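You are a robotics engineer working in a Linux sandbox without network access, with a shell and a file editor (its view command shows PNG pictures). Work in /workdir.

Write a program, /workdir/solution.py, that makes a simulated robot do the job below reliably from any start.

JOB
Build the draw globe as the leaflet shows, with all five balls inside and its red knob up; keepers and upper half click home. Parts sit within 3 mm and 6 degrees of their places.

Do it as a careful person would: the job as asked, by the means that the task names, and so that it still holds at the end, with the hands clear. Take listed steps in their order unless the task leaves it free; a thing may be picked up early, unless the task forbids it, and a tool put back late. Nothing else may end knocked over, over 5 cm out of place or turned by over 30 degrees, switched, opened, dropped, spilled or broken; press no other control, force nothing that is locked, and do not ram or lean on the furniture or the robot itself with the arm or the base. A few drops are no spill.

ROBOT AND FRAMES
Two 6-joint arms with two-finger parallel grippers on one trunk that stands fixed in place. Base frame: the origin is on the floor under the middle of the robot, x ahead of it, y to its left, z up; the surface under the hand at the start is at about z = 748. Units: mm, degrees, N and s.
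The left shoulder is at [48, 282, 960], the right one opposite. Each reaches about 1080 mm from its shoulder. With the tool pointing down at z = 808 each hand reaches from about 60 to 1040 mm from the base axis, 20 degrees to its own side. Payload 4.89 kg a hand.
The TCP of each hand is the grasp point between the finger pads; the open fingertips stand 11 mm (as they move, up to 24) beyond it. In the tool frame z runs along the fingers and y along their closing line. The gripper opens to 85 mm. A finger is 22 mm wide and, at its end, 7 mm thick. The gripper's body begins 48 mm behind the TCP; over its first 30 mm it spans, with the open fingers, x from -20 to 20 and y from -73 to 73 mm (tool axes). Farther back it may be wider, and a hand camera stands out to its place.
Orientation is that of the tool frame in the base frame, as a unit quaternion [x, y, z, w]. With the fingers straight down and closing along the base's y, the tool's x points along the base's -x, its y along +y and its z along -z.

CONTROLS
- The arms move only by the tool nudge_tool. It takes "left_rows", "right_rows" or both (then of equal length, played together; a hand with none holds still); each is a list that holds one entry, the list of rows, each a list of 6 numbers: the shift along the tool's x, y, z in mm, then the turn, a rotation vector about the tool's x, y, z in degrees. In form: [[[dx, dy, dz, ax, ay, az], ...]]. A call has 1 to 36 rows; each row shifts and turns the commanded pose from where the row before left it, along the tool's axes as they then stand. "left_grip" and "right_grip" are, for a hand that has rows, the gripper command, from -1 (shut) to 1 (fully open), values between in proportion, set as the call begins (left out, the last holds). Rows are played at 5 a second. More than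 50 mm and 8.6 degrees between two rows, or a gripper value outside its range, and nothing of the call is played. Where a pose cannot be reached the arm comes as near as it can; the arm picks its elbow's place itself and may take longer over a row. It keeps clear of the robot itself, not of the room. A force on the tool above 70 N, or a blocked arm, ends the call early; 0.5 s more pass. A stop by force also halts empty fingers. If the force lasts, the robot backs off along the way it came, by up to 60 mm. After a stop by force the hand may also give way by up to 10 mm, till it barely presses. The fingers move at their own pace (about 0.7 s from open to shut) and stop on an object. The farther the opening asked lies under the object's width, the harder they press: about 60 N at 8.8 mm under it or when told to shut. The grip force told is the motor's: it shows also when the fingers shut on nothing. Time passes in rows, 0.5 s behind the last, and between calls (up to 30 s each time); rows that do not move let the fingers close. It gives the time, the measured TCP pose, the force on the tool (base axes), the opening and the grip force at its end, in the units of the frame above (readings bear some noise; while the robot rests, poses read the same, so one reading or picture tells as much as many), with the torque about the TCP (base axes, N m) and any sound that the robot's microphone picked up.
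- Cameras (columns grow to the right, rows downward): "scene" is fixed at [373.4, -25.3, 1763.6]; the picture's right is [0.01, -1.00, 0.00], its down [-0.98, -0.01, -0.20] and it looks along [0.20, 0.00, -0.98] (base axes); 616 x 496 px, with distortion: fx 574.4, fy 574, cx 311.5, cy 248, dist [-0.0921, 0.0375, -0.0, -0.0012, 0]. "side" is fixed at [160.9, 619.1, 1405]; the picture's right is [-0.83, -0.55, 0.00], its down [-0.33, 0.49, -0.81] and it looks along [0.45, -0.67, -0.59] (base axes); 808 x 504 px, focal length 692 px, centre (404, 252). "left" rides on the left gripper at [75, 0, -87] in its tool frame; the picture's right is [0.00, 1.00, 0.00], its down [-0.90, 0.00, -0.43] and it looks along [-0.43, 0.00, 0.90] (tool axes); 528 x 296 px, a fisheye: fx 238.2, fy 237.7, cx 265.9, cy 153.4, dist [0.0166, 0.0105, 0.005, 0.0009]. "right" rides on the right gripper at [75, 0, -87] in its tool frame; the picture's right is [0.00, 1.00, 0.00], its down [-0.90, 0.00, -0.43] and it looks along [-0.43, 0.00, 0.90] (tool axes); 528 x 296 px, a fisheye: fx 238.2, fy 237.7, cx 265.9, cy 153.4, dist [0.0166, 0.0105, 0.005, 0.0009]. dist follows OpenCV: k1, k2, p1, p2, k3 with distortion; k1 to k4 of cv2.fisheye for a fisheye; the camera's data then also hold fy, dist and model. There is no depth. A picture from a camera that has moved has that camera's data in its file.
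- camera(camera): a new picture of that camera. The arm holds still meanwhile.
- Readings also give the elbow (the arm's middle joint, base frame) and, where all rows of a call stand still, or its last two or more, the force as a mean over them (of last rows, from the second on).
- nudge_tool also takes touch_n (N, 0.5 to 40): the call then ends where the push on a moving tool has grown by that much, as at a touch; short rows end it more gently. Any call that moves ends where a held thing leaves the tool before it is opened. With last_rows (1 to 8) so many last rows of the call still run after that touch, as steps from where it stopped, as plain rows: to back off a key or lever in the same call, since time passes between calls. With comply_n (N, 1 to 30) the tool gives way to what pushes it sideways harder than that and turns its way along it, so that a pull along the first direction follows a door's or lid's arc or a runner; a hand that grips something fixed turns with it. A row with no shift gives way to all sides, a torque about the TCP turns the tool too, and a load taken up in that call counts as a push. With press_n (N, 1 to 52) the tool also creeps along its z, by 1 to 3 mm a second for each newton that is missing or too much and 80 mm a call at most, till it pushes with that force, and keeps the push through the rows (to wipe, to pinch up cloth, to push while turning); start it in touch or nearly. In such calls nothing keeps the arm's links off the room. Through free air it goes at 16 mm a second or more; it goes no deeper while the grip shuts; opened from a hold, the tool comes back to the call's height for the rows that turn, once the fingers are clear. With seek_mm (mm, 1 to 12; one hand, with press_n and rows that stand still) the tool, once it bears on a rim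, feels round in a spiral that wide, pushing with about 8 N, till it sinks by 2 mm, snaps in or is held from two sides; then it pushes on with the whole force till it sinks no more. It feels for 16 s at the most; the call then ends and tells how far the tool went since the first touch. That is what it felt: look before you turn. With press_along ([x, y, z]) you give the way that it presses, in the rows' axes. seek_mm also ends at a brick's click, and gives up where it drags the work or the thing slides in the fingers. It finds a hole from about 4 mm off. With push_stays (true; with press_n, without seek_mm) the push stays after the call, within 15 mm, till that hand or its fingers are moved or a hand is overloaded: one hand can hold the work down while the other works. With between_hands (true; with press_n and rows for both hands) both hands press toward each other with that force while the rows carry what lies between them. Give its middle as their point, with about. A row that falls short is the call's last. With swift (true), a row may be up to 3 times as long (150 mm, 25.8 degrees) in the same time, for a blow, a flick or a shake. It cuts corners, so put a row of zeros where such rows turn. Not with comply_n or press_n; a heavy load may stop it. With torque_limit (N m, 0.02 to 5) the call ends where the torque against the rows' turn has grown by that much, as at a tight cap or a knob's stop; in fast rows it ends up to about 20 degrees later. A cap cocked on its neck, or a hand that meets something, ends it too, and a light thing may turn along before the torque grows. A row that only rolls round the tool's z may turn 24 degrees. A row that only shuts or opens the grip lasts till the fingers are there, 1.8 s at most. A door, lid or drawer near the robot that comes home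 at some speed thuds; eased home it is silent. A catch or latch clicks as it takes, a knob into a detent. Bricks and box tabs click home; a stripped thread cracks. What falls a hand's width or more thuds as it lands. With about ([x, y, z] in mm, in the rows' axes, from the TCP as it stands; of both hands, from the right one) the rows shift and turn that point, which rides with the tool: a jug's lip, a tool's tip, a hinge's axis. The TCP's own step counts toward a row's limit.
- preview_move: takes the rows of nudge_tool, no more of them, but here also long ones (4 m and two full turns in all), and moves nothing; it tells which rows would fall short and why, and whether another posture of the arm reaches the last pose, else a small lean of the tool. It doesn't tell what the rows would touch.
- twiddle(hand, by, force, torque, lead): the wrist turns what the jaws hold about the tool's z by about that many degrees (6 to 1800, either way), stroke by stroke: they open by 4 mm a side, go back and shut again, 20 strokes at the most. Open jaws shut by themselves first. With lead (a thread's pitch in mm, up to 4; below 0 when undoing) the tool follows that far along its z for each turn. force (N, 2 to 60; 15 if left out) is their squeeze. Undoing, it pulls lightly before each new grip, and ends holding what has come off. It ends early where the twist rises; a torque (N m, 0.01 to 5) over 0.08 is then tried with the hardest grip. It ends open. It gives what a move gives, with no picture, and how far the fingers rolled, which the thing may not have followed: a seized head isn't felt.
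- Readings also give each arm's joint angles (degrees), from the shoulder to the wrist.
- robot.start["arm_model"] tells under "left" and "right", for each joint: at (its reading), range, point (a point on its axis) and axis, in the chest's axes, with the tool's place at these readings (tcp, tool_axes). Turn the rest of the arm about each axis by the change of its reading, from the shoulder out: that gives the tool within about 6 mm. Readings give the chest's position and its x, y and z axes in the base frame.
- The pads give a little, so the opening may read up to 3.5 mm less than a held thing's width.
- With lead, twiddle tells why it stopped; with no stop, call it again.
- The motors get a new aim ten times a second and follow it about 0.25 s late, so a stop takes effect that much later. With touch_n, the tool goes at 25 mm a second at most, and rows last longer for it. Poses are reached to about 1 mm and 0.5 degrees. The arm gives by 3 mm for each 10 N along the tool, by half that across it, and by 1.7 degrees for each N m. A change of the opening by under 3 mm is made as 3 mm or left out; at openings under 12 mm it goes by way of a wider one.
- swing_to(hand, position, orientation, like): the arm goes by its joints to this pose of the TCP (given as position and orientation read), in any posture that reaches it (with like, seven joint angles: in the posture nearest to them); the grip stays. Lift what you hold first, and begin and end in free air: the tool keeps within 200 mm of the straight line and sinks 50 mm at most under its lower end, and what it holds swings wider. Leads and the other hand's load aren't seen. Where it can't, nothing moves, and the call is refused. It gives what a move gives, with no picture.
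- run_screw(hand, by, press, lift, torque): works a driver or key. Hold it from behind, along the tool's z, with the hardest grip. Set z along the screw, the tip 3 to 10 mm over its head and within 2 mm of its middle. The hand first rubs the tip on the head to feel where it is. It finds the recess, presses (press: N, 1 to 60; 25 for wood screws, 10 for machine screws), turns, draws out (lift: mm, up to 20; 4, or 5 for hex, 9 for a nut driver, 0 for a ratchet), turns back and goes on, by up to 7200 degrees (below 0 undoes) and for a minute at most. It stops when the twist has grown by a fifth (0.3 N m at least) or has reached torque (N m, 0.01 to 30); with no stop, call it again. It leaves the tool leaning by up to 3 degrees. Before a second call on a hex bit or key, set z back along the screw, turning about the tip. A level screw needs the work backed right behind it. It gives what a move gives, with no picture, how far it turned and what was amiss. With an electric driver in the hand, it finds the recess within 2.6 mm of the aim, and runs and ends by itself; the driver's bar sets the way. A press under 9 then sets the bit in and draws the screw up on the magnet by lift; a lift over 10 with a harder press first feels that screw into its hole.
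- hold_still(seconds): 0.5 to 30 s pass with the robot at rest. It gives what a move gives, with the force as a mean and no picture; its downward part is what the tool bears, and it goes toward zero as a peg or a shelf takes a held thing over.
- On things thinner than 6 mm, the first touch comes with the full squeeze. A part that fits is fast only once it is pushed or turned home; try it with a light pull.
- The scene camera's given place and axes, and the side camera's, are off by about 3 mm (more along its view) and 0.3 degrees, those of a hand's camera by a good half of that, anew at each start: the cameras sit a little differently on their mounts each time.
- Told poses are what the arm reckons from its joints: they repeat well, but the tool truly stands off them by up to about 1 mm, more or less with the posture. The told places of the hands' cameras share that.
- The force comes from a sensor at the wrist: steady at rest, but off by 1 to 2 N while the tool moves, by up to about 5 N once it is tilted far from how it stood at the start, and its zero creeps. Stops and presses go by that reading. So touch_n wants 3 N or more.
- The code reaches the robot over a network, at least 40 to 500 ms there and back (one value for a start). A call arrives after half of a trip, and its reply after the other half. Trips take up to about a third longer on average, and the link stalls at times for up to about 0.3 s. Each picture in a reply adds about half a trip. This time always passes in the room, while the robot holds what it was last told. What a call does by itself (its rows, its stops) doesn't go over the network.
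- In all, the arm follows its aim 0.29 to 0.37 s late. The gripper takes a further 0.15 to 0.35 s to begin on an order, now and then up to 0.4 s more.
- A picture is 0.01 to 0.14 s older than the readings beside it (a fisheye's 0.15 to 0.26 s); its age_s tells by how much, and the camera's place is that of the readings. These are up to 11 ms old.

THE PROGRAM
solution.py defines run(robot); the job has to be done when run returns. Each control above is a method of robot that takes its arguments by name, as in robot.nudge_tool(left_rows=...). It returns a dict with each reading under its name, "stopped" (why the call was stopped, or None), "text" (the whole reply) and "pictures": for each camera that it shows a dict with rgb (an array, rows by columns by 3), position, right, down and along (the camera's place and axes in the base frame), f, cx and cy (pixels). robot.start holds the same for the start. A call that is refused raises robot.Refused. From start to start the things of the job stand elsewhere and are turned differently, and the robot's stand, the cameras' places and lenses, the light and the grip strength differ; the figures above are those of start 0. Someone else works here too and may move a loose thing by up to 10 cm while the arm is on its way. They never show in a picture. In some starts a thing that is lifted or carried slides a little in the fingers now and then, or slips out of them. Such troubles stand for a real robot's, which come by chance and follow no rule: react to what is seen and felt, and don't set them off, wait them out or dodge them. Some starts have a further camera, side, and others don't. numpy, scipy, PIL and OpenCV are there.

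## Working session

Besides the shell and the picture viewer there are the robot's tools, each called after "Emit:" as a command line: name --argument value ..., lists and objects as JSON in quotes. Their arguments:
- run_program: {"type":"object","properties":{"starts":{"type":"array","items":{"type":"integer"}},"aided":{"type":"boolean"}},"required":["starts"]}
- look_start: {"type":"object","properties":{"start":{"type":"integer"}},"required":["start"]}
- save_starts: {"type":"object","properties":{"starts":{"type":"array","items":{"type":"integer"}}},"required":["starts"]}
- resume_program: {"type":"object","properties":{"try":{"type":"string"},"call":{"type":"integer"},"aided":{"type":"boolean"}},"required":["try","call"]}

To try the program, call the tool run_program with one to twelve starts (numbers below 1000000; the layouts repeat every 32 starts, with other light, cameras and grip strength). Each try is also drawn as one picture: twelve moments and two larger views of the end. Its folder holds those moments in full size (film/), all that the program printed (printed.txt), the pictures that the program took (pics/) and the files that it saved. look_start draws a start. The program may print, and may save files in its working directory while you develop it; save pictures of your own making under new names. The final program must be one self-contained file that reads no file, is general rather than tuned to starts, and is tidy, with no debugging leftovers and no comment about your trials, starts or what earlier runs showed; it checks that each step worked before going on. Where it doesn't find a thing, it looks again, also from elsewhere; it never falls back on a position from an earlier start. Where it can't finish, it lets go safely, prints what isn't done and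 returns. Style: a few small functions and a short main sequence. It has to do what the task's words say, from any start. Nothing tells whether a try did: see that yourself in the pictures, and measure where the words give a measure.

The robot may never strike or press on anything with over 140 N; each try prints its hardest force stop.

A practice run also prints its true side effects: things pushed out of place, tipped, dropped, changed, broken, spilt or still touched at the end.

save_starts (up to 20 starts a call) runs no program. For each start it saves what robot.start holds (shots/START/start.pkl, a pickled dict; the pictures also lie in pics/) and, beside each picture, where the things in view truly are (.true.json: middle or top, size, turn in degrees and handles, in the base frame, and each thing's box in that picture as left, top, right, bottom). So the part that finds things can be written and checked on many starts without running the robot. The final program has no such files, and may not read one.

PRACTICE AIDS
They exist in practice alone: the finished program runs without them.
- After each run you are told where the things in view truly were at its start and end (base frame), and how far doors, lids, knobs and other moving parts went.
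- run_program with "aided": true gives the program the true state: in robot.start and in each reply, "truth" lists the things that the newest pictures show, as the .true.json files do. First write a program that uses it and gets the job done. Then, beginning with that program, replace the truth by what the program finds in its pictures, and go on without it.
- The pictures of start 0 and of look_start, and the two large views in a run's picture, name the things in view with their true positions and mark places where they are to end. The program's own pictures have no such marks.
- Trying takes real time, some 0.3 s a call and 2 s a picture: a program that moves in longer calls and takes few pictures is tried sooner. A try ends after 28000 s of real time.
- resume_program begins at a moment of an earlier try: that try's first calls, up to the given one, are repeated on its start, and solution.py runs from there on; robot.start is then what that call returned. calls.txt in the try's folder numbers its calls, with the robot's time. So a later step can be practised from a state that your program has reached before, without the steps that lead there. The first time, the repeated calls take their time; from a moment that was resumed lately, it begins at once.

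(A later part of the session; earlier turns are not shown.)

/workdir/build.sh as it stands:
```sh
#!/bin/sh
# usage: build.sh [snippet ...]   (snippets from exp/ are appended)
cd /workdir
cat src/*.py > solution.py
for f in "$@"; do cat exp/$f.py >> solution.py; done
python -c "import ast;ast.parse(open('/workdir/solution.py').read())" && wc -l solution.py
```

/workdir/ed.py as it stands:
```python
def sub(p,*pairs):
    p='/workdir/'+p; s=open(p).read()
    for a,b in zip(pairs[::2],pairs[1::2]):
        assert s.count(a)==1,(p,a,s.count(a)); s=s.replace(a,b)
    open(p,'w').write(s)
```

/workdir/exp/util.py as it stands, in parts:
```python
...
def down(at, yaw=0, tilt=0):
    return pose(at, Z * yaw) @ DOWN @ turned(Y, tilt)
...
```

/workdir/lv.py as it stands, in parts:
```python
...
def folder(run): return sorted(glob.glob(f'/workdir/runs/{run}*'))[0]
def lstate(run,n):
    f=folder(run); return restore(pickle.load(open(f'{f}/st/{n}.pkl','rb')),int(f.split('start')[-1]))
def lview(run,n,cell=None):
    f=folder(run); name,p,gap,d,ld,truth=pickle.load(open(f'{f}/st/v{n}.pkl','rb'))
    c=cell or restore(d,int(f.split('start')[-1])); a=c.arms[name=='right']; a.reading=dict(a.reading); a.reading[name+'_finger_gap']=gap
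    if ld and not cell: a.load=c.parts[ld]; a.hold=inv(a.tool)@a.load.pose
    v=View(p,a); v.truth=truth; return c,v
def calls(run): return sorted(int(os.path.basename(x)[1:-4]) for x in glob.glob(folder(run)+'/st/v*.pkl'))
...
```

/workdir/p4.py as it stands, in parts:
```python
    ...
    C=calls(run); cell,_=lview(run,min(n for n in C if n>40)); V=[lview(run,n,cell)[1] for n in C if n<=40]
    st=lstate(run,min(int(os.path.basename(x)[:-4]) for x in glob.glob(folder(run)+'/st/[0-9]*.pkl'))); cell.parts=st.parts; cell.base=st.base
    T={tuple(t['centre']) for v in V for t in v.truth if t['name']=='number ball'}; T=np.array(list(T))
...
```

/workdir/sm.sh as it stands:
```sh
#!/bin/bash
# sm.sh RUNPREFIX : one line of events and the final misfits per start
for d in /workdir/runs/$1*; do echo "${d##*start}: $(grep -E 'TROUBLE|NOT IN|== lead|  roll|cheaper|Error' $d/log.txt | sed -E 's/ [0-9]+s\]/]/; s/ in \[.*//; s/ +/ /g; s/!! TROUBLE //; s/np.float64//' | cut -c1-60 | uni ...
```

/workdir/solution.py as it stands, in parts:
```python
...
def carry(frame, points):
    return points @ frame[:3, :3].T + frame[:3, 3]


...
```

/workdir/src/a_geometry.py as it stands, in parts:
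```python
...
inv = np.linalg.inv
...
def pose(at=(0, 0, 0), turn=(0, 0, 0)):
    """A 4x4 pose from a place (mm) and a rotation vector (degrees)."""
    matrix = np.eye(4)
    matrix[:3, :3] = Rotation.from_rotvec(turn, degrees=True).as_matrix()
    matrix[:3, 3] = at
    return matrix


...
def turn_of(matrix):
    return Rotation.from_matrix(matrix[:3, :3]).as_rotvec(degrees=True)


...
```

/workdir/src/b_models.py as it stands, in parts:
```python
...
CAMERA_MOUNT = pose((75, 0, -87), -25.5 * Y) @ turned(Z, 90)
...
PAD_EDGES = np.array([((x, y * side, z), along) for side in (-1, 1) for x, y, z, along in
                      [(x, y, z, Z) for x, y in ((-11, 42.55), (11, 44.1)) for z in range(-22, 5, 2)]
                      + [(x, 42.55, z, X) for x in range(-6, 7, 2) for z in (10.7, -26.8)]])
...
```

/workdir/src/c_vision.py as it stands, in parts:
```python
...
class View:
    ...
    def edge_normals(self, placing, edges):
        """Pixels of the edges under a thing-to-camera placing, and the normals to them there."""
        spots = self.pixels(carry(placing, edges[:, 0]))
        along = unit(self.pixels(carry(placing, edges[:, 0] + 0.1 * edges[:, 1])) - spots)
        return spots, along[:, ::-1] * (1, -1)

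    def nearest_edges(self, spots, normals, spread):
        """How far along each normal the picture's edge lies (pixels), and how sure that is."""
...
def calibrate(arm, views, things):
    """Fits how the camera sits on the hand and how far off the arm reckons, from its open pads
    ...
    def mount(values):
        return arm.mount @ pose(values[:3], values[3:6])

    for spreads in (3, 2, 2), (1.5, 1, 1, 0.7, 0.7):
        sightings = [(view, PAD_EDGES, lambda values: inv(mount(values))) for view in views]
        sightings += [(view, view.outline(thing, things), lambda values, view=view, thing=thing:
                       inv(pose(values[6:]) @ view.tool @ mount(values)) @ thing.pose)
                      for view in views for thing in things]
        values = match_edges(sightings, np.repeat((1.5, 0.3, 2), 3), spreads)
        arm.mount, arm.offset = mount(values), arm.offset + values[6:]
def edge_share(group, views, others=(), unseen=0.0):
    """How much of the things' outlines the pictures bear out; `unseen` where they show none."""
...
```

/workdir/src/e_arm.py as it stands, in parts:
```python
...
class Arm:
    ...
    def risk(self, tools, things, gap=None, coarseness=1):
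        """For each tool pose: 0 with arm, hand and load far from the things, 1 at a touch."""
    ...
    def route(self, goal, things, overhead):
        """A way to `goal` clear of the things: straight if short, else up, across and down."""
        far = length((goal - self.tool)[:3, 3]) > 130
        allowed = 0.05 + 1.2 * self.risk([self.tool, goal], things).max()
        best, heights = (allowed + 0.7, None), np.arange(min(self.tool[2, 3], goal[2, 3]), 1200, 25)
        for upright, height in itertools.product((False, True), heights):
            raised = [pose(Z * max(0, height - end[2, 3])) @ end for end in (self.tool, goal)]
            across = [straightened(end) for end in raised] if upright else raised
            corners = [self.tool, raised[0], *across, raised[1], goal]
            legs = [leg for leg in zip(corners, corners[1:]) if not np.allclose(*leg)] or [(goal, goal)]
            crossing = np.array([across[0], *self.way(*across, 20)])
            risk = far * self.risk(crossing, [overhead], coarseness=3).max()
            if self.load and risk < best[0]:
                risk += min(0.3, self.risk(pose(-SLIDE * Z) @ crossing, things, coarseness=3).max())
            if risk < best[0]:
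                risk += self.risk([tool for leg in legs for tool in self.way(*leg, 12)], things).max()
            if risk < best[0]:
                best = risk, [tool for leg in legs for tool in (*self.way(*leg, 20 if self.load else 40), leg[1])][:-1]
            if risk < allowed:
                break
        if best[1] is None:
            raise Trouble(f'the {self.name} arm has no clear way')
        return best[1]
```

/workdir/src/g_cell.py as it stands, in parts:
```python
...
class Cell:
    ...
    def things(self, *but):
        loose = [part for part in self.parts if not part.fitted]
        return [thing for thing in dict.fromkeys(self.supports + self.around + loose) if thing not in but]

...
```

View /workdir/v/a.png

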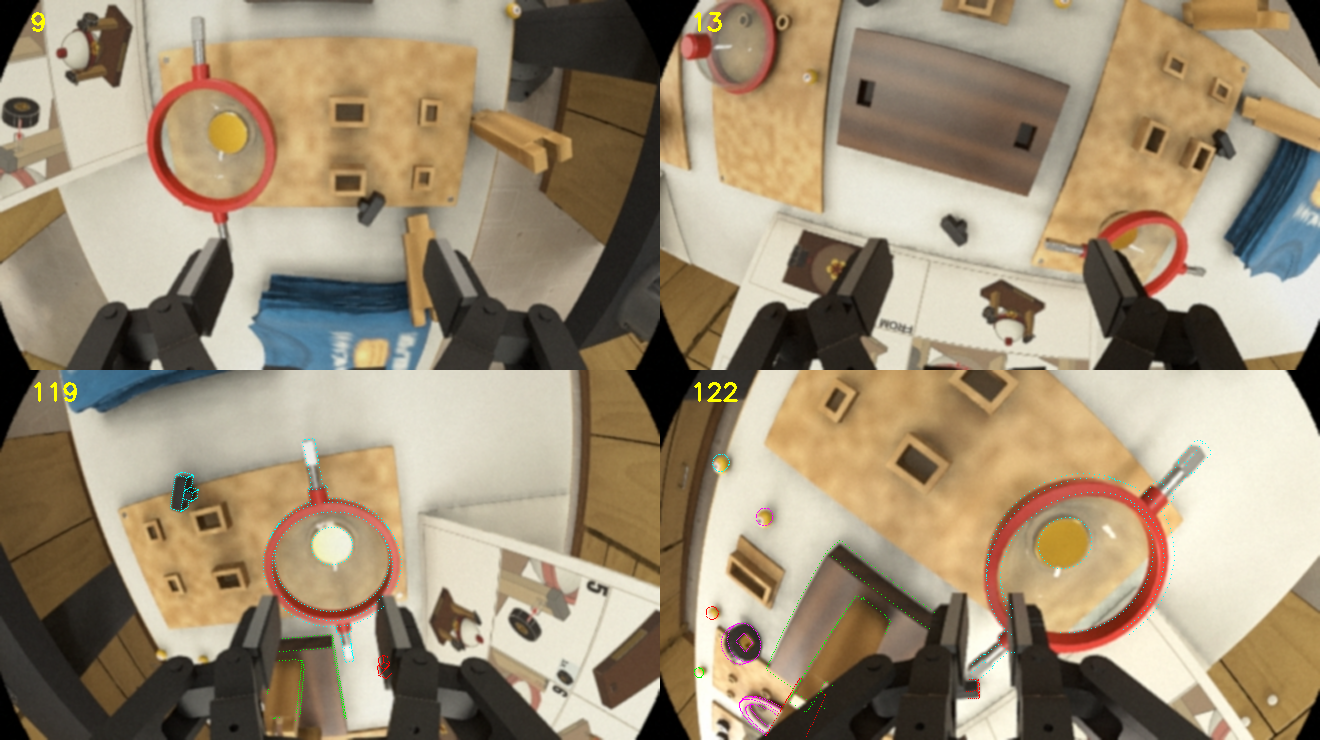

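```bash
cd /workdir && python - <<'E'
from ed import sub
sub('src/c_vision.py','''        return arm.mount @ pose(values[:3], values[3:6])

''','''        return arm.mount @ pose(values[:3], values[3:6])

    def pads_shown(mount):
        return sum(view.nearest_edges(*view.edge_normals(inv(mount), PAD_EDGES), 1.5)[1].sum() for view in views[:6])

    arm.mount = max((arm.mount @ pose(shift) for shift in np.mgrid[-6:6:9j, -6:6:9j, -6:6:9j].reshape(3, -1).T),
                    key=pads_shown)
''')
E
./build.sh; cat > r8.py <<'E'
from lv import *
np.set_printoptions(precision=1,suppress=True,linewidth=200)
def delta(a, b): e = inv(a) @ b; return np.r_[e[:3, 3], turn_of(e)]
for run in sys.argv[1:]:
    C=calls(run); c,_=lview(run,min(n for n in C if n>66)); first=min(int(os.path.basename(x)[:-4]) for x in glob.glob(folder(run)+'/st/[0-9]*.pkl')); c=lstate(run,first); out=run[4:]
    VV=[lview(run,n,c)[1] for n in C if n<=40]
    for a in c.arms:
        V=[v for v in VV if v.arm is a]; q=lambda:(np.mean([v.nearest_edges(*v.edge_normals(inv(a.mount),PAD_EDGES),0.8)[1].mean() for v in V]),edge_share([c.bench],V,c.things()))
        old=a.mount; b=q(); a.mount,a.offset=CAMERA_MOUNT,np.zeros(3); calibrate(a,V,[c.bench,c.base]); n=q()
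        out+=' %.2f>%.2f %.2f>%.2f'%(b[0],n[0],b[1],n[1])+(f' {delta(CAMERA_MOUNT,a.mount)}{a.offset}' if np.abs(delta(old,a.mount)).max()>.6 else '')+' |'
    print(out,flush=True)
E
ls -d runs/02[0-24]* | xargs -n1 basename | OMP_NUM_THREADS=1 timeout 570 xargs -P2 -n5 python r8.py > /tmp/cal.txt 2>&1; wc -l /tmp/cal.txt; grep -E '\[|[ >]0\.[0-7].>0... 0...>0...|0\.[89].>0\.[0-7]. 0' /tmp/cal.txt | grep -E '\[| 0\.[0-7].>0... 0...>0... ' | head -20; awk '{print substr($2,6), substr($5,6)}' /tmp/cal.txt | tr ' ' '\n' | grep ^0 | sort | uniq -c | tr '\n' ' '
```

```text
1740 solution.py
39 /tmp/cal.txt
    C=calls(run); c,_=lview(run,min(n for n in C if n>66)); first=min(int(os.path.basename(x)[:-4]) for x in glob.glob(folder(run)+'/st/[0-9]*.pkl')); c=lstate(run,first); out=run[4:]
    C=calls(run); c,_=lview(run,min(n for n in C if n>66)); first=min(int(os.path.basename(x)[:-4]) for x in glob.glob(folder(run)+'/st/[0-9]*.pkl')); c=lstate(run,first); out=run[4:]
start97 0.51>0.91 0.40>0.55 [ 1.9 -1.6 -3.6  0.   0.1 -0.1][ 0.8 -0.   0. ] | 0.91>0.91 0.54>0.57 |
      2 0.87       4 0.88       2 0.89      13 0.90      19 0.91      14 0.92       3 0.93 
```

```bash
cd /workdir && python - <<'E'
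from ed import sub
sub('src/e_arm.py',"risk = far * self.risk(crossing, [overhead], coarseness=3).max()","risk = far * self.risk(crossing, [overhead], self.gap, 3).max()",
 '''"""A way to `goal` clear of the things: straight if short, else up, across and down."""''',
 '''"""The lowest way to `goal` that is clear of the things: straight if short, else up, across and down."""''')
E
./build.sh; awk 'length>120{print FILENAME":"FNR": "length}' src/*.py; python - <<'E'
import re,ast,collections
s=open('/workdir/solution.py').read(); words=collections.Counter(re.findall(r'\w+',s)); t=ast.parse(s)
names=[n.name for n in ast.walk(t) if isinstance(n,(ast.FunctionDef,ast.ClassDef))]+[x.id for n in t.body if isinstance(n,ast.Assign) for y in n.targets for x in ast.walk(y) if isinstance(x,ast.Name)]
print([n for n in names if words[n]<2])
print(sorted(((n.end_lineno-n.lineno+1,n.name) for n in ast.walk(t) if isinstance(n,ast.FunctionDef)),reverse=True)[:10])
E
cat layouts.txt | tr ' ' '\n' | OMP_NUM_THREADS=1 xargs -P2 -n4 python o6.py > /tmp/dry.txt 2>&1 & sleep 570; grep -v stopover /tmp/dry.txt | sed 's/_start/_/; s/:[0-9]* done//' | tr '\n' ';'
```

```text
1740 solution.py
['run']
[(32, 'guesses'), (24, 'posture'), (24, 'play'), (23, 'route'), (23, 'fetch'), (22, 'fit_one'), (22, 'best_grasp'), (19, 'match_edges'), (19, 'colours'), (18, 'seats_for')]
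019_0 2534 118 20s;021_36 2787 123 23s;019_1 2785 128 29s;018_5 2766 126 28s;022_66 2573 118 23s;020_35 2522 118 14s;020_38 2822 128 54s;019_7 2692 128 25s;020_40 2685 123 54s;020_44 2473 118 18s;019_9 2637 123 18s;020_42 2564 123 31s;020_43 2615 123 29s;021_48 2832 128 32s;021_45 3076 133 119s;018_17 2752 123 18s;019_14 2717 123 18s;022_82 2589 123 40s;020_47 2843 128 46s;021_51 2765 129 45s;021_52 2669 123 23s;018_21 2611 126 23s;021_54 2426 118 16s;021_55 2716 123 19s;020_56 2748 126 79s;022_60 2502 118 42s;022_57 2680 123 33s;022_61 2791 128 23s;022_58 2807 128 24s;022_62 2626 123 32s;022_63 2741 123 20s;022_59 2861 128 42s;
```

```bash
cd /workdir && ./build.sh log; rm -rf runs/01[0-7]*/pics runs/01[89]*/pics; df -h /workdir | tail -1
```

```text
1823 solution.py
/dev/vda        252G  6.4G   75G   8% /
```

Emit:
run_program --starts '[99,102,103,106,107,108,110,111,113]' --aided true

```text
start 99: the program ran to its end; ended at 976 s after 408 calls; force stops 0; side effects: none; picture: runs/025_start99/film.png
truly, at the start (base frame, mm): draw globe base middle [707.0, 14.0, 752.0], turned -8.0 degrees; forked upright middle [666.0, 366.0, 799.0], turned -96.0 degrees; forked upright middle [555.0, -38.0, 799.0], turned -163.0 degrees; lower globe half middle [755.0, 238.0, 779.0], turned -90.0 degrees; number ball middle [691.0, -273.0, 747.0], turned -33.0 degrees; number ball middle [597.0, -11.0, 747.0], turned -174.0 degrees; number ball middle [616.0, -207.0, 763.0], turned 179.0 degrees; number ball middle [521.0, 128.0, 747.0], turned 127.0 degrees; number ball middle [563.0, -219.0, 755.0], turned -9.0 degrees; hand wheel middle [503.0, -134.0, 761.0], turned -165.0 degrees; axle keeper middle [569.0, 362.0, 748.0], turned 70.0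 degrees; axle keeper middle [507.0, 78.0, 748.0], turned -107.0 degrees; upper globe half middle [711.0, -187.0, 785.0], turned 176.0 degrees; batter funnel middle [755.0, -415.0, 800.0], turned -90.0 degrees; drip catcher middle [630.0, -380.0, 761.0], turned -90.0 degrees; thumb nut middle [560.0, -380.0, 756.0], turned -90.0 degrees
truly, at the end (base frame, mm): draw globe base middle [707.0, 14.0, 752.0], turned -8.0 degrees; forked upright middle [635.0, 23.0, 805.0], turned 172.0 degrees; forked upright middle [780.0, 4.0, 805.0], turned 173.0 degrees; lower globe half middle [707.0, 14.0, 825.0], turned 173.0 degrees; number ball middle [703.0, 1.0, 813.0], turned 139.0 degrees; number ball middle [716.0, 28.0, 815.0], turned 143.0 degrees; number ball middle [702.0, 26.0, 813.0], turned -171.0 degrees; number ball middle [694.0, 13.0, 813.0], turned -77.0 degrees; number ball middle [710.0, 14.0, 813.0], turned -18.0 degrees; hand wheel middle [798.0, 2.0, 850.0], turned 173.0 degrees; axle keeper middle [635.0, 23.0, 867.0], turned 173.0 degrees; axle keeper middle [780.0, 4.0, 867.0], turned 173.0 degrees; upper globe half middle [707.0, 14.0, 888.0], turned 173.0 degrees; folded blue t-shirt middle [656.0, 508.0, 791.0], turned -90.0 degrees; bridge bar middle [560.0, -625.0, 754.0], turned -90.0 degrees; thumb nut middle [560.0, -455.0, 756.0], turned -90.0 degrees
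The draw globe is built.

start 102: the program ran to its end; ended at 1041 s after 429 calls; force stops 0; side effects: none; picture: runs/025_start102/film.png
truly, at the start (base frame, mm): draw globe base middle [710.0, 77.0, 752.0], turned -87.0 degrees; forked upright middle [802.0, 111.0, 799.0], turned -180.0 degrees; forked upright middle [617.0, 165.0, 799.0], turned 169.0 degrees; lower globe half middle [755.0, 288.0, 779.0], turned -90.0 degrees; number ball middle [578.0, 193.0, 747.0], turned -138.0 degrees; number ball middle [498.0, 92.0, 747.0], turned -167.0 degrees; number ball middle [531.0, -106.0, 755.0], turned -4.0 degrees; number ball middle [800.0, 59.0, 747.0], turned 156.0 degrees; number ball middle [588.0, -35.0, 747.0], turned 90.0 degrees; hand wheel middle [516.0, 166.0, 761.0], turned 17.0 degrees; axle keeper middle [598.0, 262.0, 756.0], turned 26.0 degrees; axle keeper middle [536.0, 366.0, 756.0], turned 65.0 degrees; upper globe half middle [637.0, -163.0, 785.0], turned 154.0 degrees; batter funnel middle [755.0, -365.0, 800.0], turned -90.0 degrees; drip catcher middle [630.0, -330.0, 761.0], turned -90.0 degrees; thumb nut middle [560.0, -330.0, 756.0], turned -90.0 degrees
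truly, at the end (base frame, mm): draw globe base middle [711.0, 77.0, 752.0], turned -88.0 degrees; forked upright middle [714.0, 4.0, 805.0], turned -88.0 degrees; forked upright middle [708.0, 150.0, 805.0], turned -88.0 degrees; lower globe half middle [711.0, 79.0, 825.0], turned -88.0 degrees; number ball middle [721.0, 72.0, 813.0], turned -116.0 degrees; number ball middle [707.0, 91.0, 813.0], turned -104.0 degrees; number ball middle [706.0, 66.0, 813.0], turned -162.0 degrees; number ball middle [721.0, 87.0, 813.0], turned 115.0 degrees; number ball middle [698.0, 79.0, 813.0], turned -169.0 degrees; hand wheel middle [715.0, -13.0, 850.0], turned -88.0 degrees; axle keeper middle [714.0, 4.0, 867.0], turned 92.0 degrees; axle keeper middle [708.0, 150.0, 867.0], turned 92.0 degrees; upper globe half middle [711.0, 79.0, 888.0], turned -157.0 degrees; folded blue t-shirt middle [656.0, 558.0, 791.0], turned -90.0 degrees; bridge bar middle [560.0, -575.0, 754.0], turned -90.0 degrees; folded blue t-shirt middle [658.0, 565.0, 771.0], turned -89.0 degrees
The draw globe is built.

start 103: the program ran to its end; ended at 1170 s after 479 calls; force stops 0; side effects: none; picture: runs/025_start103/film.png
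truly, at the start (base frame, mm): draw globe base middle [690.0, -20.0, 752.0], turned -90.0 degrees; forked upright middle [505.0, 48.0, 799.0], turned -166.0 degrees; forked upright middle [788.0, -34.0, 799.0], turned 95.0 degrees; lower globe half middle [755.0, 188.0, 779.0], turned -90.0 degrees; number ball middle [487.0, -46.0, 747.0], turned -117.0 degrees; number ball middle [740.0, -176.0, 755.0], turned 160.0 degrees; number ball middle [565.0, -98.0, 747.0], turned 131.0 degrees; number ball middle [818.0, -118.0, 747.0], turned -118.0 degrees; number ball middle [661.0, -176.0, 755.0], turned 98.0 degrees; hand wheel middle [575.0, 61.0, 761.0], turned -99.0 degrees; axle keeper middle [603.0, 152.0, 756.0], turned -135.0 degrees; axle keeper middle [600.0, 302.0, 748.0], turned -85.0 degrees; upper globe half middle [630.0, -273.0, 785.0], turned 25.0 degrees; thumb nut middle [560.0, -430.0, 756.0], turned -90.0 degrees; drip catcher middle [630.0, -430.0, 761.0], turned -90.0 degrees; batter funnel middle [755.0, -465.0, 800.0], turned -90.0 degrees
truly, at the end (base frame, mm): draw globe base middle [691.0, -18.0, 752.0], turned -90.0 degrees; forked upright middle [690.0, 55.0, 805.0], turned -90.0 degrees; forked upright middle [691.0, -91.0, 805.0], turned 90.0 degrees; lower globe half middle [691.0, -16.0, 825.0], turned -90.0 degrees; number ball middle [691.0, -16.0, 820.0], turned -163.0 degrees; number ball middle [694.0, -3.0, 813.0], turned -162.0 degrees; number ball middle [678.0, -17.0, 813.0], turned 95.0 degrees; number ball middle [704.0, -16.0, 813.0], turned -120.0 degrees; number ball middle [696.0, -28.0, 813.0], turned -67.0 degrees; hand wheel middle [691.0, -107.0, 850.0], turned -90.0 degrees; axle keeper middle [690.0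, 56.0, 867.0], turned 90.0 degrees; axle keeper middle [691.0, -91.0, 867.0], turned 90.0 degrees; upper globe half middle [691.0, -16.0, 888.0], turned 63.0 degrees; thumb nut middle [560.0, -505.0, 756.0], turned -90.0 degrees; folded blue t-shirt middle [656.0, 458.0, 791.0], turned -90.0 degrees; bridge bar middle [560.0, -675.0, 754.0], turned -90.0 degrees
upright: the fingers met something
The draw globe is built.

start 106: the program ran to its end; ended at 1207 s after 466 calls; force stops 0; side effects: none; picture: runs/025_start106/film.png
truly, at the start (base frame, mm): draw globe base middle [708.0, -41.0, 752.0], turned 2.0 degrees; forked upright middle [594.0, 81.0, 807.0], turned -8.0 degrees; forked upright middle [570.0, 12.0, 799.0], turned -169.0 degrees; lower globe half middle [755.0, 138.0, 779.0], turned -90.0 degrees; number ball middle [847.0, -325.0, 747.0], turned 176.0 degrees; number ball middle [517.0, -332.0, 747.0], turned 140.0 degrees; number ball middle [532.0, -198.0, 755.0], turned 159.0 degrees; number ball middle [509.0, -239.0, 747.0], turned 63.0 degrees; number ball middle [618.0, -138.0, 747.0], turned 12.0 degrees; hand wheel middle [558.0, -143.0, 761.0], turned -19.0 degrees; axle keeper middle [519.0, 5.0, 748.0], turned 55.0 degrees; axle keeper middle [589.0, 245.0, 748.0], turned 41.0 degrees; upper globe half middle [728.0, -205.0, 785.0], turned -164.0 degrees; batter funnel middle [755.0, -515.0, 800.0], turned -90.0 degrees; drip catcher middle [630.0, -480.0, 761.0], turned -90.0 degrees; thumb nut middle [560.0, -480.0, 756.0], turned -90.0 degrees
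truly, at the end (base frame, mm): draw globe base middle [708.0, -41.0, 752.0], turned 2.0 degrees; forked upright middle [635.0, -44.0, 805.0], turned 2.0 degrees; forked upright middle [781.0, -37.0, 805.0], turned -178.0 degrees; lower globe half middle [707.0, -40.0, 825.0], turned 2.0 degrees; number ball middle [718.0, -33.0, 813.0], turned 159.0 degrees; number ball middle [704.0, -27.0, 813.0], turned 180.0 degrees; number ball middle [706.0, -42.0, 813.0], turned 146.0 degrees; number ball middle [699.0, -55.0, 815.0], turned 5.0 degrees; number ball middle [709.0, -34.0, 825.0], turned -37.0 degrees; hand wheel middle [799.0, -37.0, 850.0], turned 3.0 degrees; axle keeper middle [635.0, -44.0, 867.0], turned -178.0 degrees; axle keeper middle [781.0, -37.0, 867.0], turned -177.0 degrees; upper globe half middle [707.0, -41.0, 888.0], turned 174.0 degrees; thumb nut middle [560.0, -555.0, 756.0], turned -90.0 degrees; thumb nut middle [560.0, -480.0, 756.0], turned -90.0 degrees; folded blue t-shirt middle [656.0, 408.0, 791.0], turned -90.0 degrees
lower half: it slipped out of the fingers
The draw globe is built.

start 107: the program ran to its end; ended at 1085 s after 433 calls; force stops 0; side effects: none; picture: runs/025_start107/film.png
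truly, at the start (base frame, mm): draw globe base middle [686.0, 27.0, 752.0], turned -92.0 degrees; forked upright middle [511.0, 243.0, 799.0], turned -74.0 degrees; forked upright middle [586.0, 194.0, 807.0], turned -176.0 degrees; lower globe half middle [755.0, 238.0, 779.0], turned -90.0 degrees; number ball middle [783.0, -279.0, 747.0], turned 30.0 degrees; number ball middle [536.0, -204.0, 755.0], turned -35.0 degrees; number ball middle [776.0, -64.0, 747.0], turned -134.0 degrees; number ball middle [800.0, 112.0, 747.0], turned 169.0 degrees; number ball middle [568.0, -19.0, 747.0], turned -179.0 degrees; hand wheel middle [513.0, 105.0, 761.0], turned -138.0 degrees; axle keeper middle [635.0, 373.0, 748.0], turned 58.0 degrees; axle keeper middle [676.0, 241.0, 756.0], turned -33.0 degrees; upper globe half middle [674.0, -199.0, 786.0], turned 97.0 degrees; drip catcher middle [630.0, -380.0, 761.0], turned -90.0 degrees; thumb nut middle [560.0, -380.0, 756.0], turned -90.0 degrees; batter funnel middle [755.0, -415.0, 800.0], turned -90.0 degrees
truly, at the end (base frame, mm): draw globe base middle [686.0, 27.0, 752.0], turned -92.0 degrees; forked upright middle [688.0, 100.0, 805.0], turned -92.0 degrees; forked upright middle [684.0, -46.0, 805.0], turned -91.0 degrees; lower globe half middle [686.0, 29.0, 825.0], turned -92.0 degrees; number ball middle [679.0, 18.0, 813.0], turned 133.0 degrees; number ball middle [674.0, 33.0, 813.0], turned 17.0 degrees; number ball middle [694.0, 16.0, 814.0], turned -77.0 degrees; number ball middle [687.0, 42.0, 813.0], turned -95.0 degrees; number ball middle [688.0, 29.0, 819.0], turned 152.0 degrees; hand wheel middle [683.0, -63.0, 850.0], turned 88.0 degrees; axle keeper middle [688.0, 100.0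, 867.0], turned 88.0 degrees; axle keeper middle [684.0, -46.0, 867.0], turned -91.0 degrees; upper globe half middle [685.0, 29.0, 888.0], turned 132.0 degrees; folded blue t-shirt middle [656.0, 508.0, 791.0], turned -90.0 degrees; bridge bar middle [560.0, -625.0, 754.0], turned -90.0 degrees; thumb nut middle [560.0, -455.0, 756.0], turned -90.0 degrees
The draw globe is built.

start 108: the program ran to its end; ended at 1086 s after 446 calls; force stops 0; side effects: none; picture: runs/025_start108/film.png
truly, at the start (base frame, mm): draw globe base middle [640.0, 30.0, 752.0], turned -90.0 degrees; forked upright middle [529.0, 109.0, 799.0], turned 58.0 degrees; forked upright middle [453.0, -35.0, 799.0], turned 100.0 degrees; lower globe half middle [705.0, 238.0, 779.0], turned -90.0 degrees; number ball middle [532.0, -220.0, 755.0], turned 66.0 degrees; number ball middle [526.0, -11.0, 747.0], turned -168.0 degrees; number ball middle [451.0, -273.0, 747.0], turned 34.0 degrees; number ball middle [505.0, -21.0, 747.0], turned -41.0 degrees; number ball middle [740.0, 12.0, 747.0], turned 52.0 degrees; hand wheel middle [749.0, 99.0, 761.0], turned -179.0 degrees; axle keeper middle [531.0, 355.0, 748.0], turned 59.0 degrees; axle keeper middle [461.0, 97.0, 748.0], turned -142.0 degrees; upper globe half middle [706.0, -158.0, 785.0], turned -165.0 degrees; drip catcher middle [580.0, -380.0, 761.0], turned -90.0 degrees; thumb nut middle [510.0, -380.0, 756.0], turned -90.0 degrees; batter funnel middle [705.0, -415.0, 800.0], turned -90.0 degrees
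truly, at the end (base frame, mm): draw globe base middle [640.0, 31.0, 752.0], turned -90.0 degrees; forked upright middle [640.0, 104.0, 805.0], turned 90.0 degrees; forked upright middle [640.0, -42.0, 805.0], turned 90.0 degrees; lower globe half middle [641.0, 30.0, 825.0], turned -90.0 degrees; number ball middle [643.0, 17.0, 813.0], turned 59.0 degrees; number ball middle [646.0, 42.0, 813.0], turned 162.0 degrees; number ball middle [653.0, 29.0, 813.0], turned 62.0 degrees; number ball middle [630.0, 24.0, 813.0], turned -61.0 degrees; number ball middle [631.0, 38.0, 813.0], turned -53.0 degrees; hand wheel middle [640.0, -61.0, 850.0], turned 90.0 degrees; axle keeper middle [640.0, 104.0, 867.0], turned 90.0 degrees; axle keeper middle [640.0, -42.0, 867.0], turned 90.0 degrees; upper globe half middle [639.0, 30.0, 887.0], turned -139.0 degrees; folded blue t-shirt middle [606.0, 508.0, 791.0], turned -90.0 degrees; bridge bar middle [510.0, -625.0, 754.0], turned -90.0 degrees; folded blue t-shirt middle [608.0, 515.0, 771.0], turned -89.0 degrees
The draw globe is built.

start 110: the program ran to its end; ended at 1061 s after 433 calls; force stops 0; side effects: none; picture: runs/025_start110/film.png
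truly, at the start (base frame, mm): draw globe base middle [715.0, -23.0, 752.0], turned 95.0 degrees; forked upright middle [781.0, -371.0, 778.0], turned -91.0 degrees; forked upright middle [832.0, -258.0, 807.0], turned 150.0 degrees; lower globe half middle [645.0, -238.0, 779.0], turned 90.0 degrees; number ball middle [558.0, 244.0, 747.0], turned -56.0 degrees; number ball middle [772.0, 126.0, 755.0], turned 77.0 degrees; number ball middle [674.0, 114.0, 755.0], turned 56.0 degrees; number ball middle [863.0, 257.0, 755.0], turned 172.0 degrees; number ball middle [907.0, 185.0, 747.0], turned -79.0 degrees; hand wheel middle [868.0, -133.0, 761.0], turned -162.0 degrees; axle keeper middle [741.0, -363.0, 748.0], turned 92.0 degrees; axle keeper middle [855.0, 52.0, 748.0], turned -96.0 degrees; upper globe half middle [640.0, 195.0, 785.0], turned 90.0 degrees; batter funnel middle [645.0, 415.0, 800.0], turned 90.0 degrees; draw globe leaflet middle [459.0, -30.0, 873.0], turned 90.0 degrees; folded blue t-shirt middle [744.0, -508.0, 791.0], turned 90.0 degrees
truly, at the end (base frame, mm): draw globe base middle [716.0, -26.0, 752.0], turned 95.0 degrees; forked upright middle [710.0, 47.0, 805.0], turned 95.0 degrees; forked upright middle [722.0, -99.0, 805.0], turned 95.0 degrees; lower globe half middle [716.0, -26.0, 825.0], turned 95.0 degrees; number ball middle [718.0, -40.0, 813.0], turned -9.0 degrees; number ball middle [728.0, -29.0, 813.0], turned 179.0 degrees; number ball middle [705.0, -14.0, 816.0], turned 106.0 degrees; number ball middle [713.0, -26.0, 813.0], turned 146.0 degrees; number ball middle [723.0, -15.0, 813.0], turned 68.0 degrees; hand wheel middle [709.0, 64.0, 850.0], turned -85.0 degrees; axle keeper middle [722.0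, -99.0, 867.0], turned -85.0 degrees; axle keeper middle [710.0, 47.0, 867.0], turned 95.0 degrees; upper globe half middle [716.0, -26.0, 888.0], turned 52.0 degrees; batter dispenser leaflet middle [459.0, 625.0, 873.0], turned 90.0 degrees; batter funnel middle [645.0, 415.0, 800.0], turned 90.0 degrees; square post middle [620.0, 795.0, 829.0], turned 90.0 degrees
upright: it slipped out of the fingers
ball: the fingers met something
The draw globe is built.

start 111: the program ran to its end; ended at 1090 s after 436 calls; force stops 0; side effects: none; picture: runs/025_start111/film.png
truly, at the start (base frame, mm): draw globe base middle [640.0, 80.0, 752.0], turned -90.0 degrees; forked upright middle [546.0, 390.0, 799.0], turned 145.0 degrees; forked upright middle [475.0, 151.0, 799.0], turned 78.0 degrees; lower globe half middle [640.0, 278.0, 780.0], turned 11.0 degrees; number ball middle [502.0, 231.0, 755.0], turned -7.0 degrees; number ball middle [547.0, 41.0, 747.0], turned 94.0 degrees; number ball middle [515.0, -247.0, 747.0], turned 67.0 degrees; number ball middle [492.0, -150.0, 755.0], turned -25.0 degrees; number ball middle [719.0, -19.0, 747.0], turned 109.0 degrees; hand wheel middle [742.0, 46.0, 761.0], turned 99.0 degrees; axle keeper middle [462.0, 345.0, 748.0], turned 171.0 degrees; axle keeper middle [716.0, 392.0, 748.0], turned 56.0 degrees; upper globe half middle [664.0, -139.0, 785.0], turned 110.0 degrees; batter funnel middle [705.0, -365.0, 800.0], turned -90.0 degrees; drip catcher middle [580.0, -330.0, 761.0], turned -90.0 degrees; thumb nut middle [510.0, -330.0, 756.0], turned -90.0 degrees
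truly, at the end (base frame, mm): draw globe base middle [640.0, 80.0, 752.0], turned -90.0 degrees; forked upright middle [641.0, 153.0, 805.0], turned 90.0 degrees; forked upright middle [640.0, 7.0, 805.0], turned 90.0 degrees; lower globe half middle [641.0, 82.0, 825.0], turned -90.0 degrees; number ball middle [636.0, 94.0, 813.0], turned -1.0 degrees; number ball middle [628.0, 82.0, 813.0], turned 175.0 degrees; number ball middle [650.0, 75.0, 813.0], turned 132.0 degrees; number ball middle [636.0, 70.0, 813.0], turned -42.0 degrees; number ball middle [651.0, 90.0, 813.0], turned 154.0 degrees; hand wheel middle [641.0, -10.0, 850.0], turned 90.0 degrees; axle keeper middle [640.0, 7.0, 867.0], turned -90.0 degrees; axle keeper middle [641.0, 153.0, 867.0], turned 90.0 degrees; upper globe half middle [641.0, 82.0, 888.0], turned 143.0 degrees; folded blue t-shirt middle [606.0, 558.0, 791.0], turned -90.0 degrees; bridge bar middle [510.0, -575.0, 754.0], turned -90.0 degrees; folded blue t-shirt middle [608.0, 565.0, 771.0], turned -89.0 degrees
upright: it slid in the fingers
The draw globe is built.

start 113: the program ran to its end; ended at 1046 s after 425 calls; force stops 0; side effects: none; picture: runs/025_start113/film.png
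truly, at the start (base frame, mm): draw globe base middle [668.0, -7.0, 752.0], turned 173.0 degrees; forked upright middle [526.0, 36.0, 756.0], turned 90.0 degrees; forked upright middle [484.0, -91.0, 799.0], turned 86.0 degrees; lower globe half middle [705.0, 188.0, 779.0], turned -90.0 degrees; number ball middle [570.0, -203.0, 762.0], turned -6.0 degrees; number ball middle [528.0, -369.0, 747.0], turned -36.0 degrees; number ball middle [515.0, -230.0, 762.0], turned -14.0 degrees; number ball middle [541.0, 196.0, 755.0], turned 5.0 degrees; number ball middle [439.0, -195.0, 747.0], turned -10.0 degrees; hand wheel middle [480.0, 51.0, 748.0], turned 89.0 degrees; axle keeper middle [461.0, 221.0, 748.0], turned 34.0 degrees; axle keeper middle [618.0, 101.0, 755.0], turned -90.0 degrees; upper globe half middle [660.0, -255.0, 785.0], turned 75.0 degrees; batter funnel middle [705.0, -465.0, 800.0], turned -90.0 degrees; drip catcher middle [580.0, -430.0, 761.0], turned -90.0 degrees; thumb nut middle [510.0, -430.0, 756.0], turned -90.0 degrees
truly, at the end (base frame, mm): draw globe base middle [668.0, -7.0, 752.0], turned 173.0 degrees; forked upright middle [740.0, -15.0, 805.0], turned 173.0 degrees; forked upright middle [595.0, 2.0, 805.0], turned 173.0 degrees; lower globe half middle [669.0, -7.0, 825.0], turned 174.0 degrees; number ball middle [667.0, -14.0, 813.0], turned 86.0 degrees; number ball middle [655.0, -5.0, 813.0], turned 150.0 degrees; number ball middle [680.0, 0.0, 813.0], turned -162.0 degrees; number ball middle [666.0, 6.0, 813.0], turned 41.0 degrees; number ball middle [681.0, -16.0, 815.0], turned -52.0 degrees; hand wheel middle [577.0, 4.0, 850.0], turned 173.0 degrees; axle keeper middle [595.0, 2.0, 867.0], turned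 173.0 degrees; axle keeper middle [740.0, -15.0, 867.0], turned 174.0 degrees; upper globe half middle [669.0, -6.0, 888.0], turned 93.0 degrees; folded blue t-shirt middle [606.0, 458.0, 791.0], turned -90.0 degrees; thumb nut middle [510.0, -505.0, 756.0], turned -90.0 degrees; folded blue t-shirt middle [608.0, 465.0, 771.0], turned -89.0 degrees
The draw globe is built.
```

```bash
cd /workdir && ls && cat build.sh && wc -l solution.py src/*.py
```

```text
__pycache__
build.sh
common.py
crop.py
dev.py
ed.py
exp
fz.py
layouts.txt
lv.py
meas.py
mock.py
mont.py
o1.py
o2.py
o3.py
o4.py
o5.py
o6.py
o7.py
o8.py
o9.py
p1.py
p2.py
p3.py
p4.py
p5.py
par.sh
pics
q1.py
q2.py
q3.py
q4.py
q5.py
q6.py
q7.py
r1.py
r2.py
r3.py
r4.py
r5.py
r6.py
r7.py
r8.py
resume.txt
runs
shots
sl.sh
sm.sh
solution.py
src
src_bak5
src_bak6
src_bak7
start0
sv.py
t1.py
t10.py
t2.py
t3.py
t4.py
t5.py
t6.py
t7.py
t8.py
t9.py
tr.py
v
#!/bin/sh
# usage: build.sh [snippet ...]   (snippets from exp/ are appended)
cd /workdir
cat src/*.py > solution.py
for f in "$@"; do cat exp/$f.py >> solution.py; done
python -c "import ast;ast.parse(open('/workdir/solution.py').read())" && wc -l solution.py
  1823 solution.py
   194 src/a_geometry.py
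   207 src/b_models.py
   270 src/c_vision.py
    98 src/d_find.py
   185 src/e_arm.py
    77 src/f_plan.py
   261 src/g_cell.py
   227 src/h_steps.py
   221 src/i_build.py
  3563 total
```

```bash
cd /workdir && ./sm.sh 025 2>&1 | head -120
```

```text
102: [121] cheaper 22.0 5.8;[175] cheaper 22.0 6.9;[249] == lead hand wheel [-0.3 7.5 -0.0];  real 1676s cpu 196s rss 381
103: [80] the fingers met something;[136] cheaper 12.6 10.4;[190] cheaper 22.0 6.6;[258] == lead lower half [ 0.0 -2.4 0.0];[274] == lead lower half [-0.0 -2.3 0.0];[289] == lead lower half [ 0.0 -1.9 0.0];[438] == lead hand wheel [-0.0 9.4 -0.0];  real 1943s cpu 206s rss 398
106: [105] it slipped out of the fingers;[138] == lead lower half [-2.4 -0.1 0.0];[187] cheaper 22.0 7.2;[262] == lead lower half [ 1.7 0.1 -0.0];[277] == lead hand wheel [-8.6 -0.4 0.0];[451] == lead hand wheel [-7.9 -0.3 0.0];  real 1878s cpu 240s rss 387
107: [121] cheaper 11.0 11.0;[153] cheaper 22.0 6.3;[229] == lead lower half [-0.1 -2.4 0.0];[244] == lead hand wheel [ 0.2 10.8 -0.0];[414] NOT IN;  real 1816s cpu 202s rss 381
108: [203] == lead lower half [ 0.0 -2.1 0.0];[218] == lead hand wheel [-0.1 11.5 -0.0];[398] == lead upper half [ 0.0 -1.6 0.0];[414] == lead hand wheel [-0.1 8.0 -0.0];[429] == lead upper half [ 0.0 -1.4 0.0];  real 1782s cpu 209s rss 384
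110: [54] it slipped out of the fingers;[172] cheaper 22.0 10.5;[334] the fingers met something;[416] == lead upper half [-0.2 2.3 0.0];  real 1662s cpu 183s rss 388
111: [82] it slid in the fingers;[149] cheaper 22.0 5.9;[203] cheaper 22.0 6.2;  real 1713s cpu 204s rss 414
113: [147] cheaper 22.0 6.4;[188] == lead lower half [-2.3 0.3 0.0];[232] == lead hand wheel [ 8.4 -1.0 -0.0];[409] == lead upper half [-2.2 0.3 0.0];  real 1628s cpu 184s rss 383
99: [226] == lead hand wheel [-7.8 1.0 0.0];[382] it is not where it was;  real 1534s cpu 182s rss 811
```

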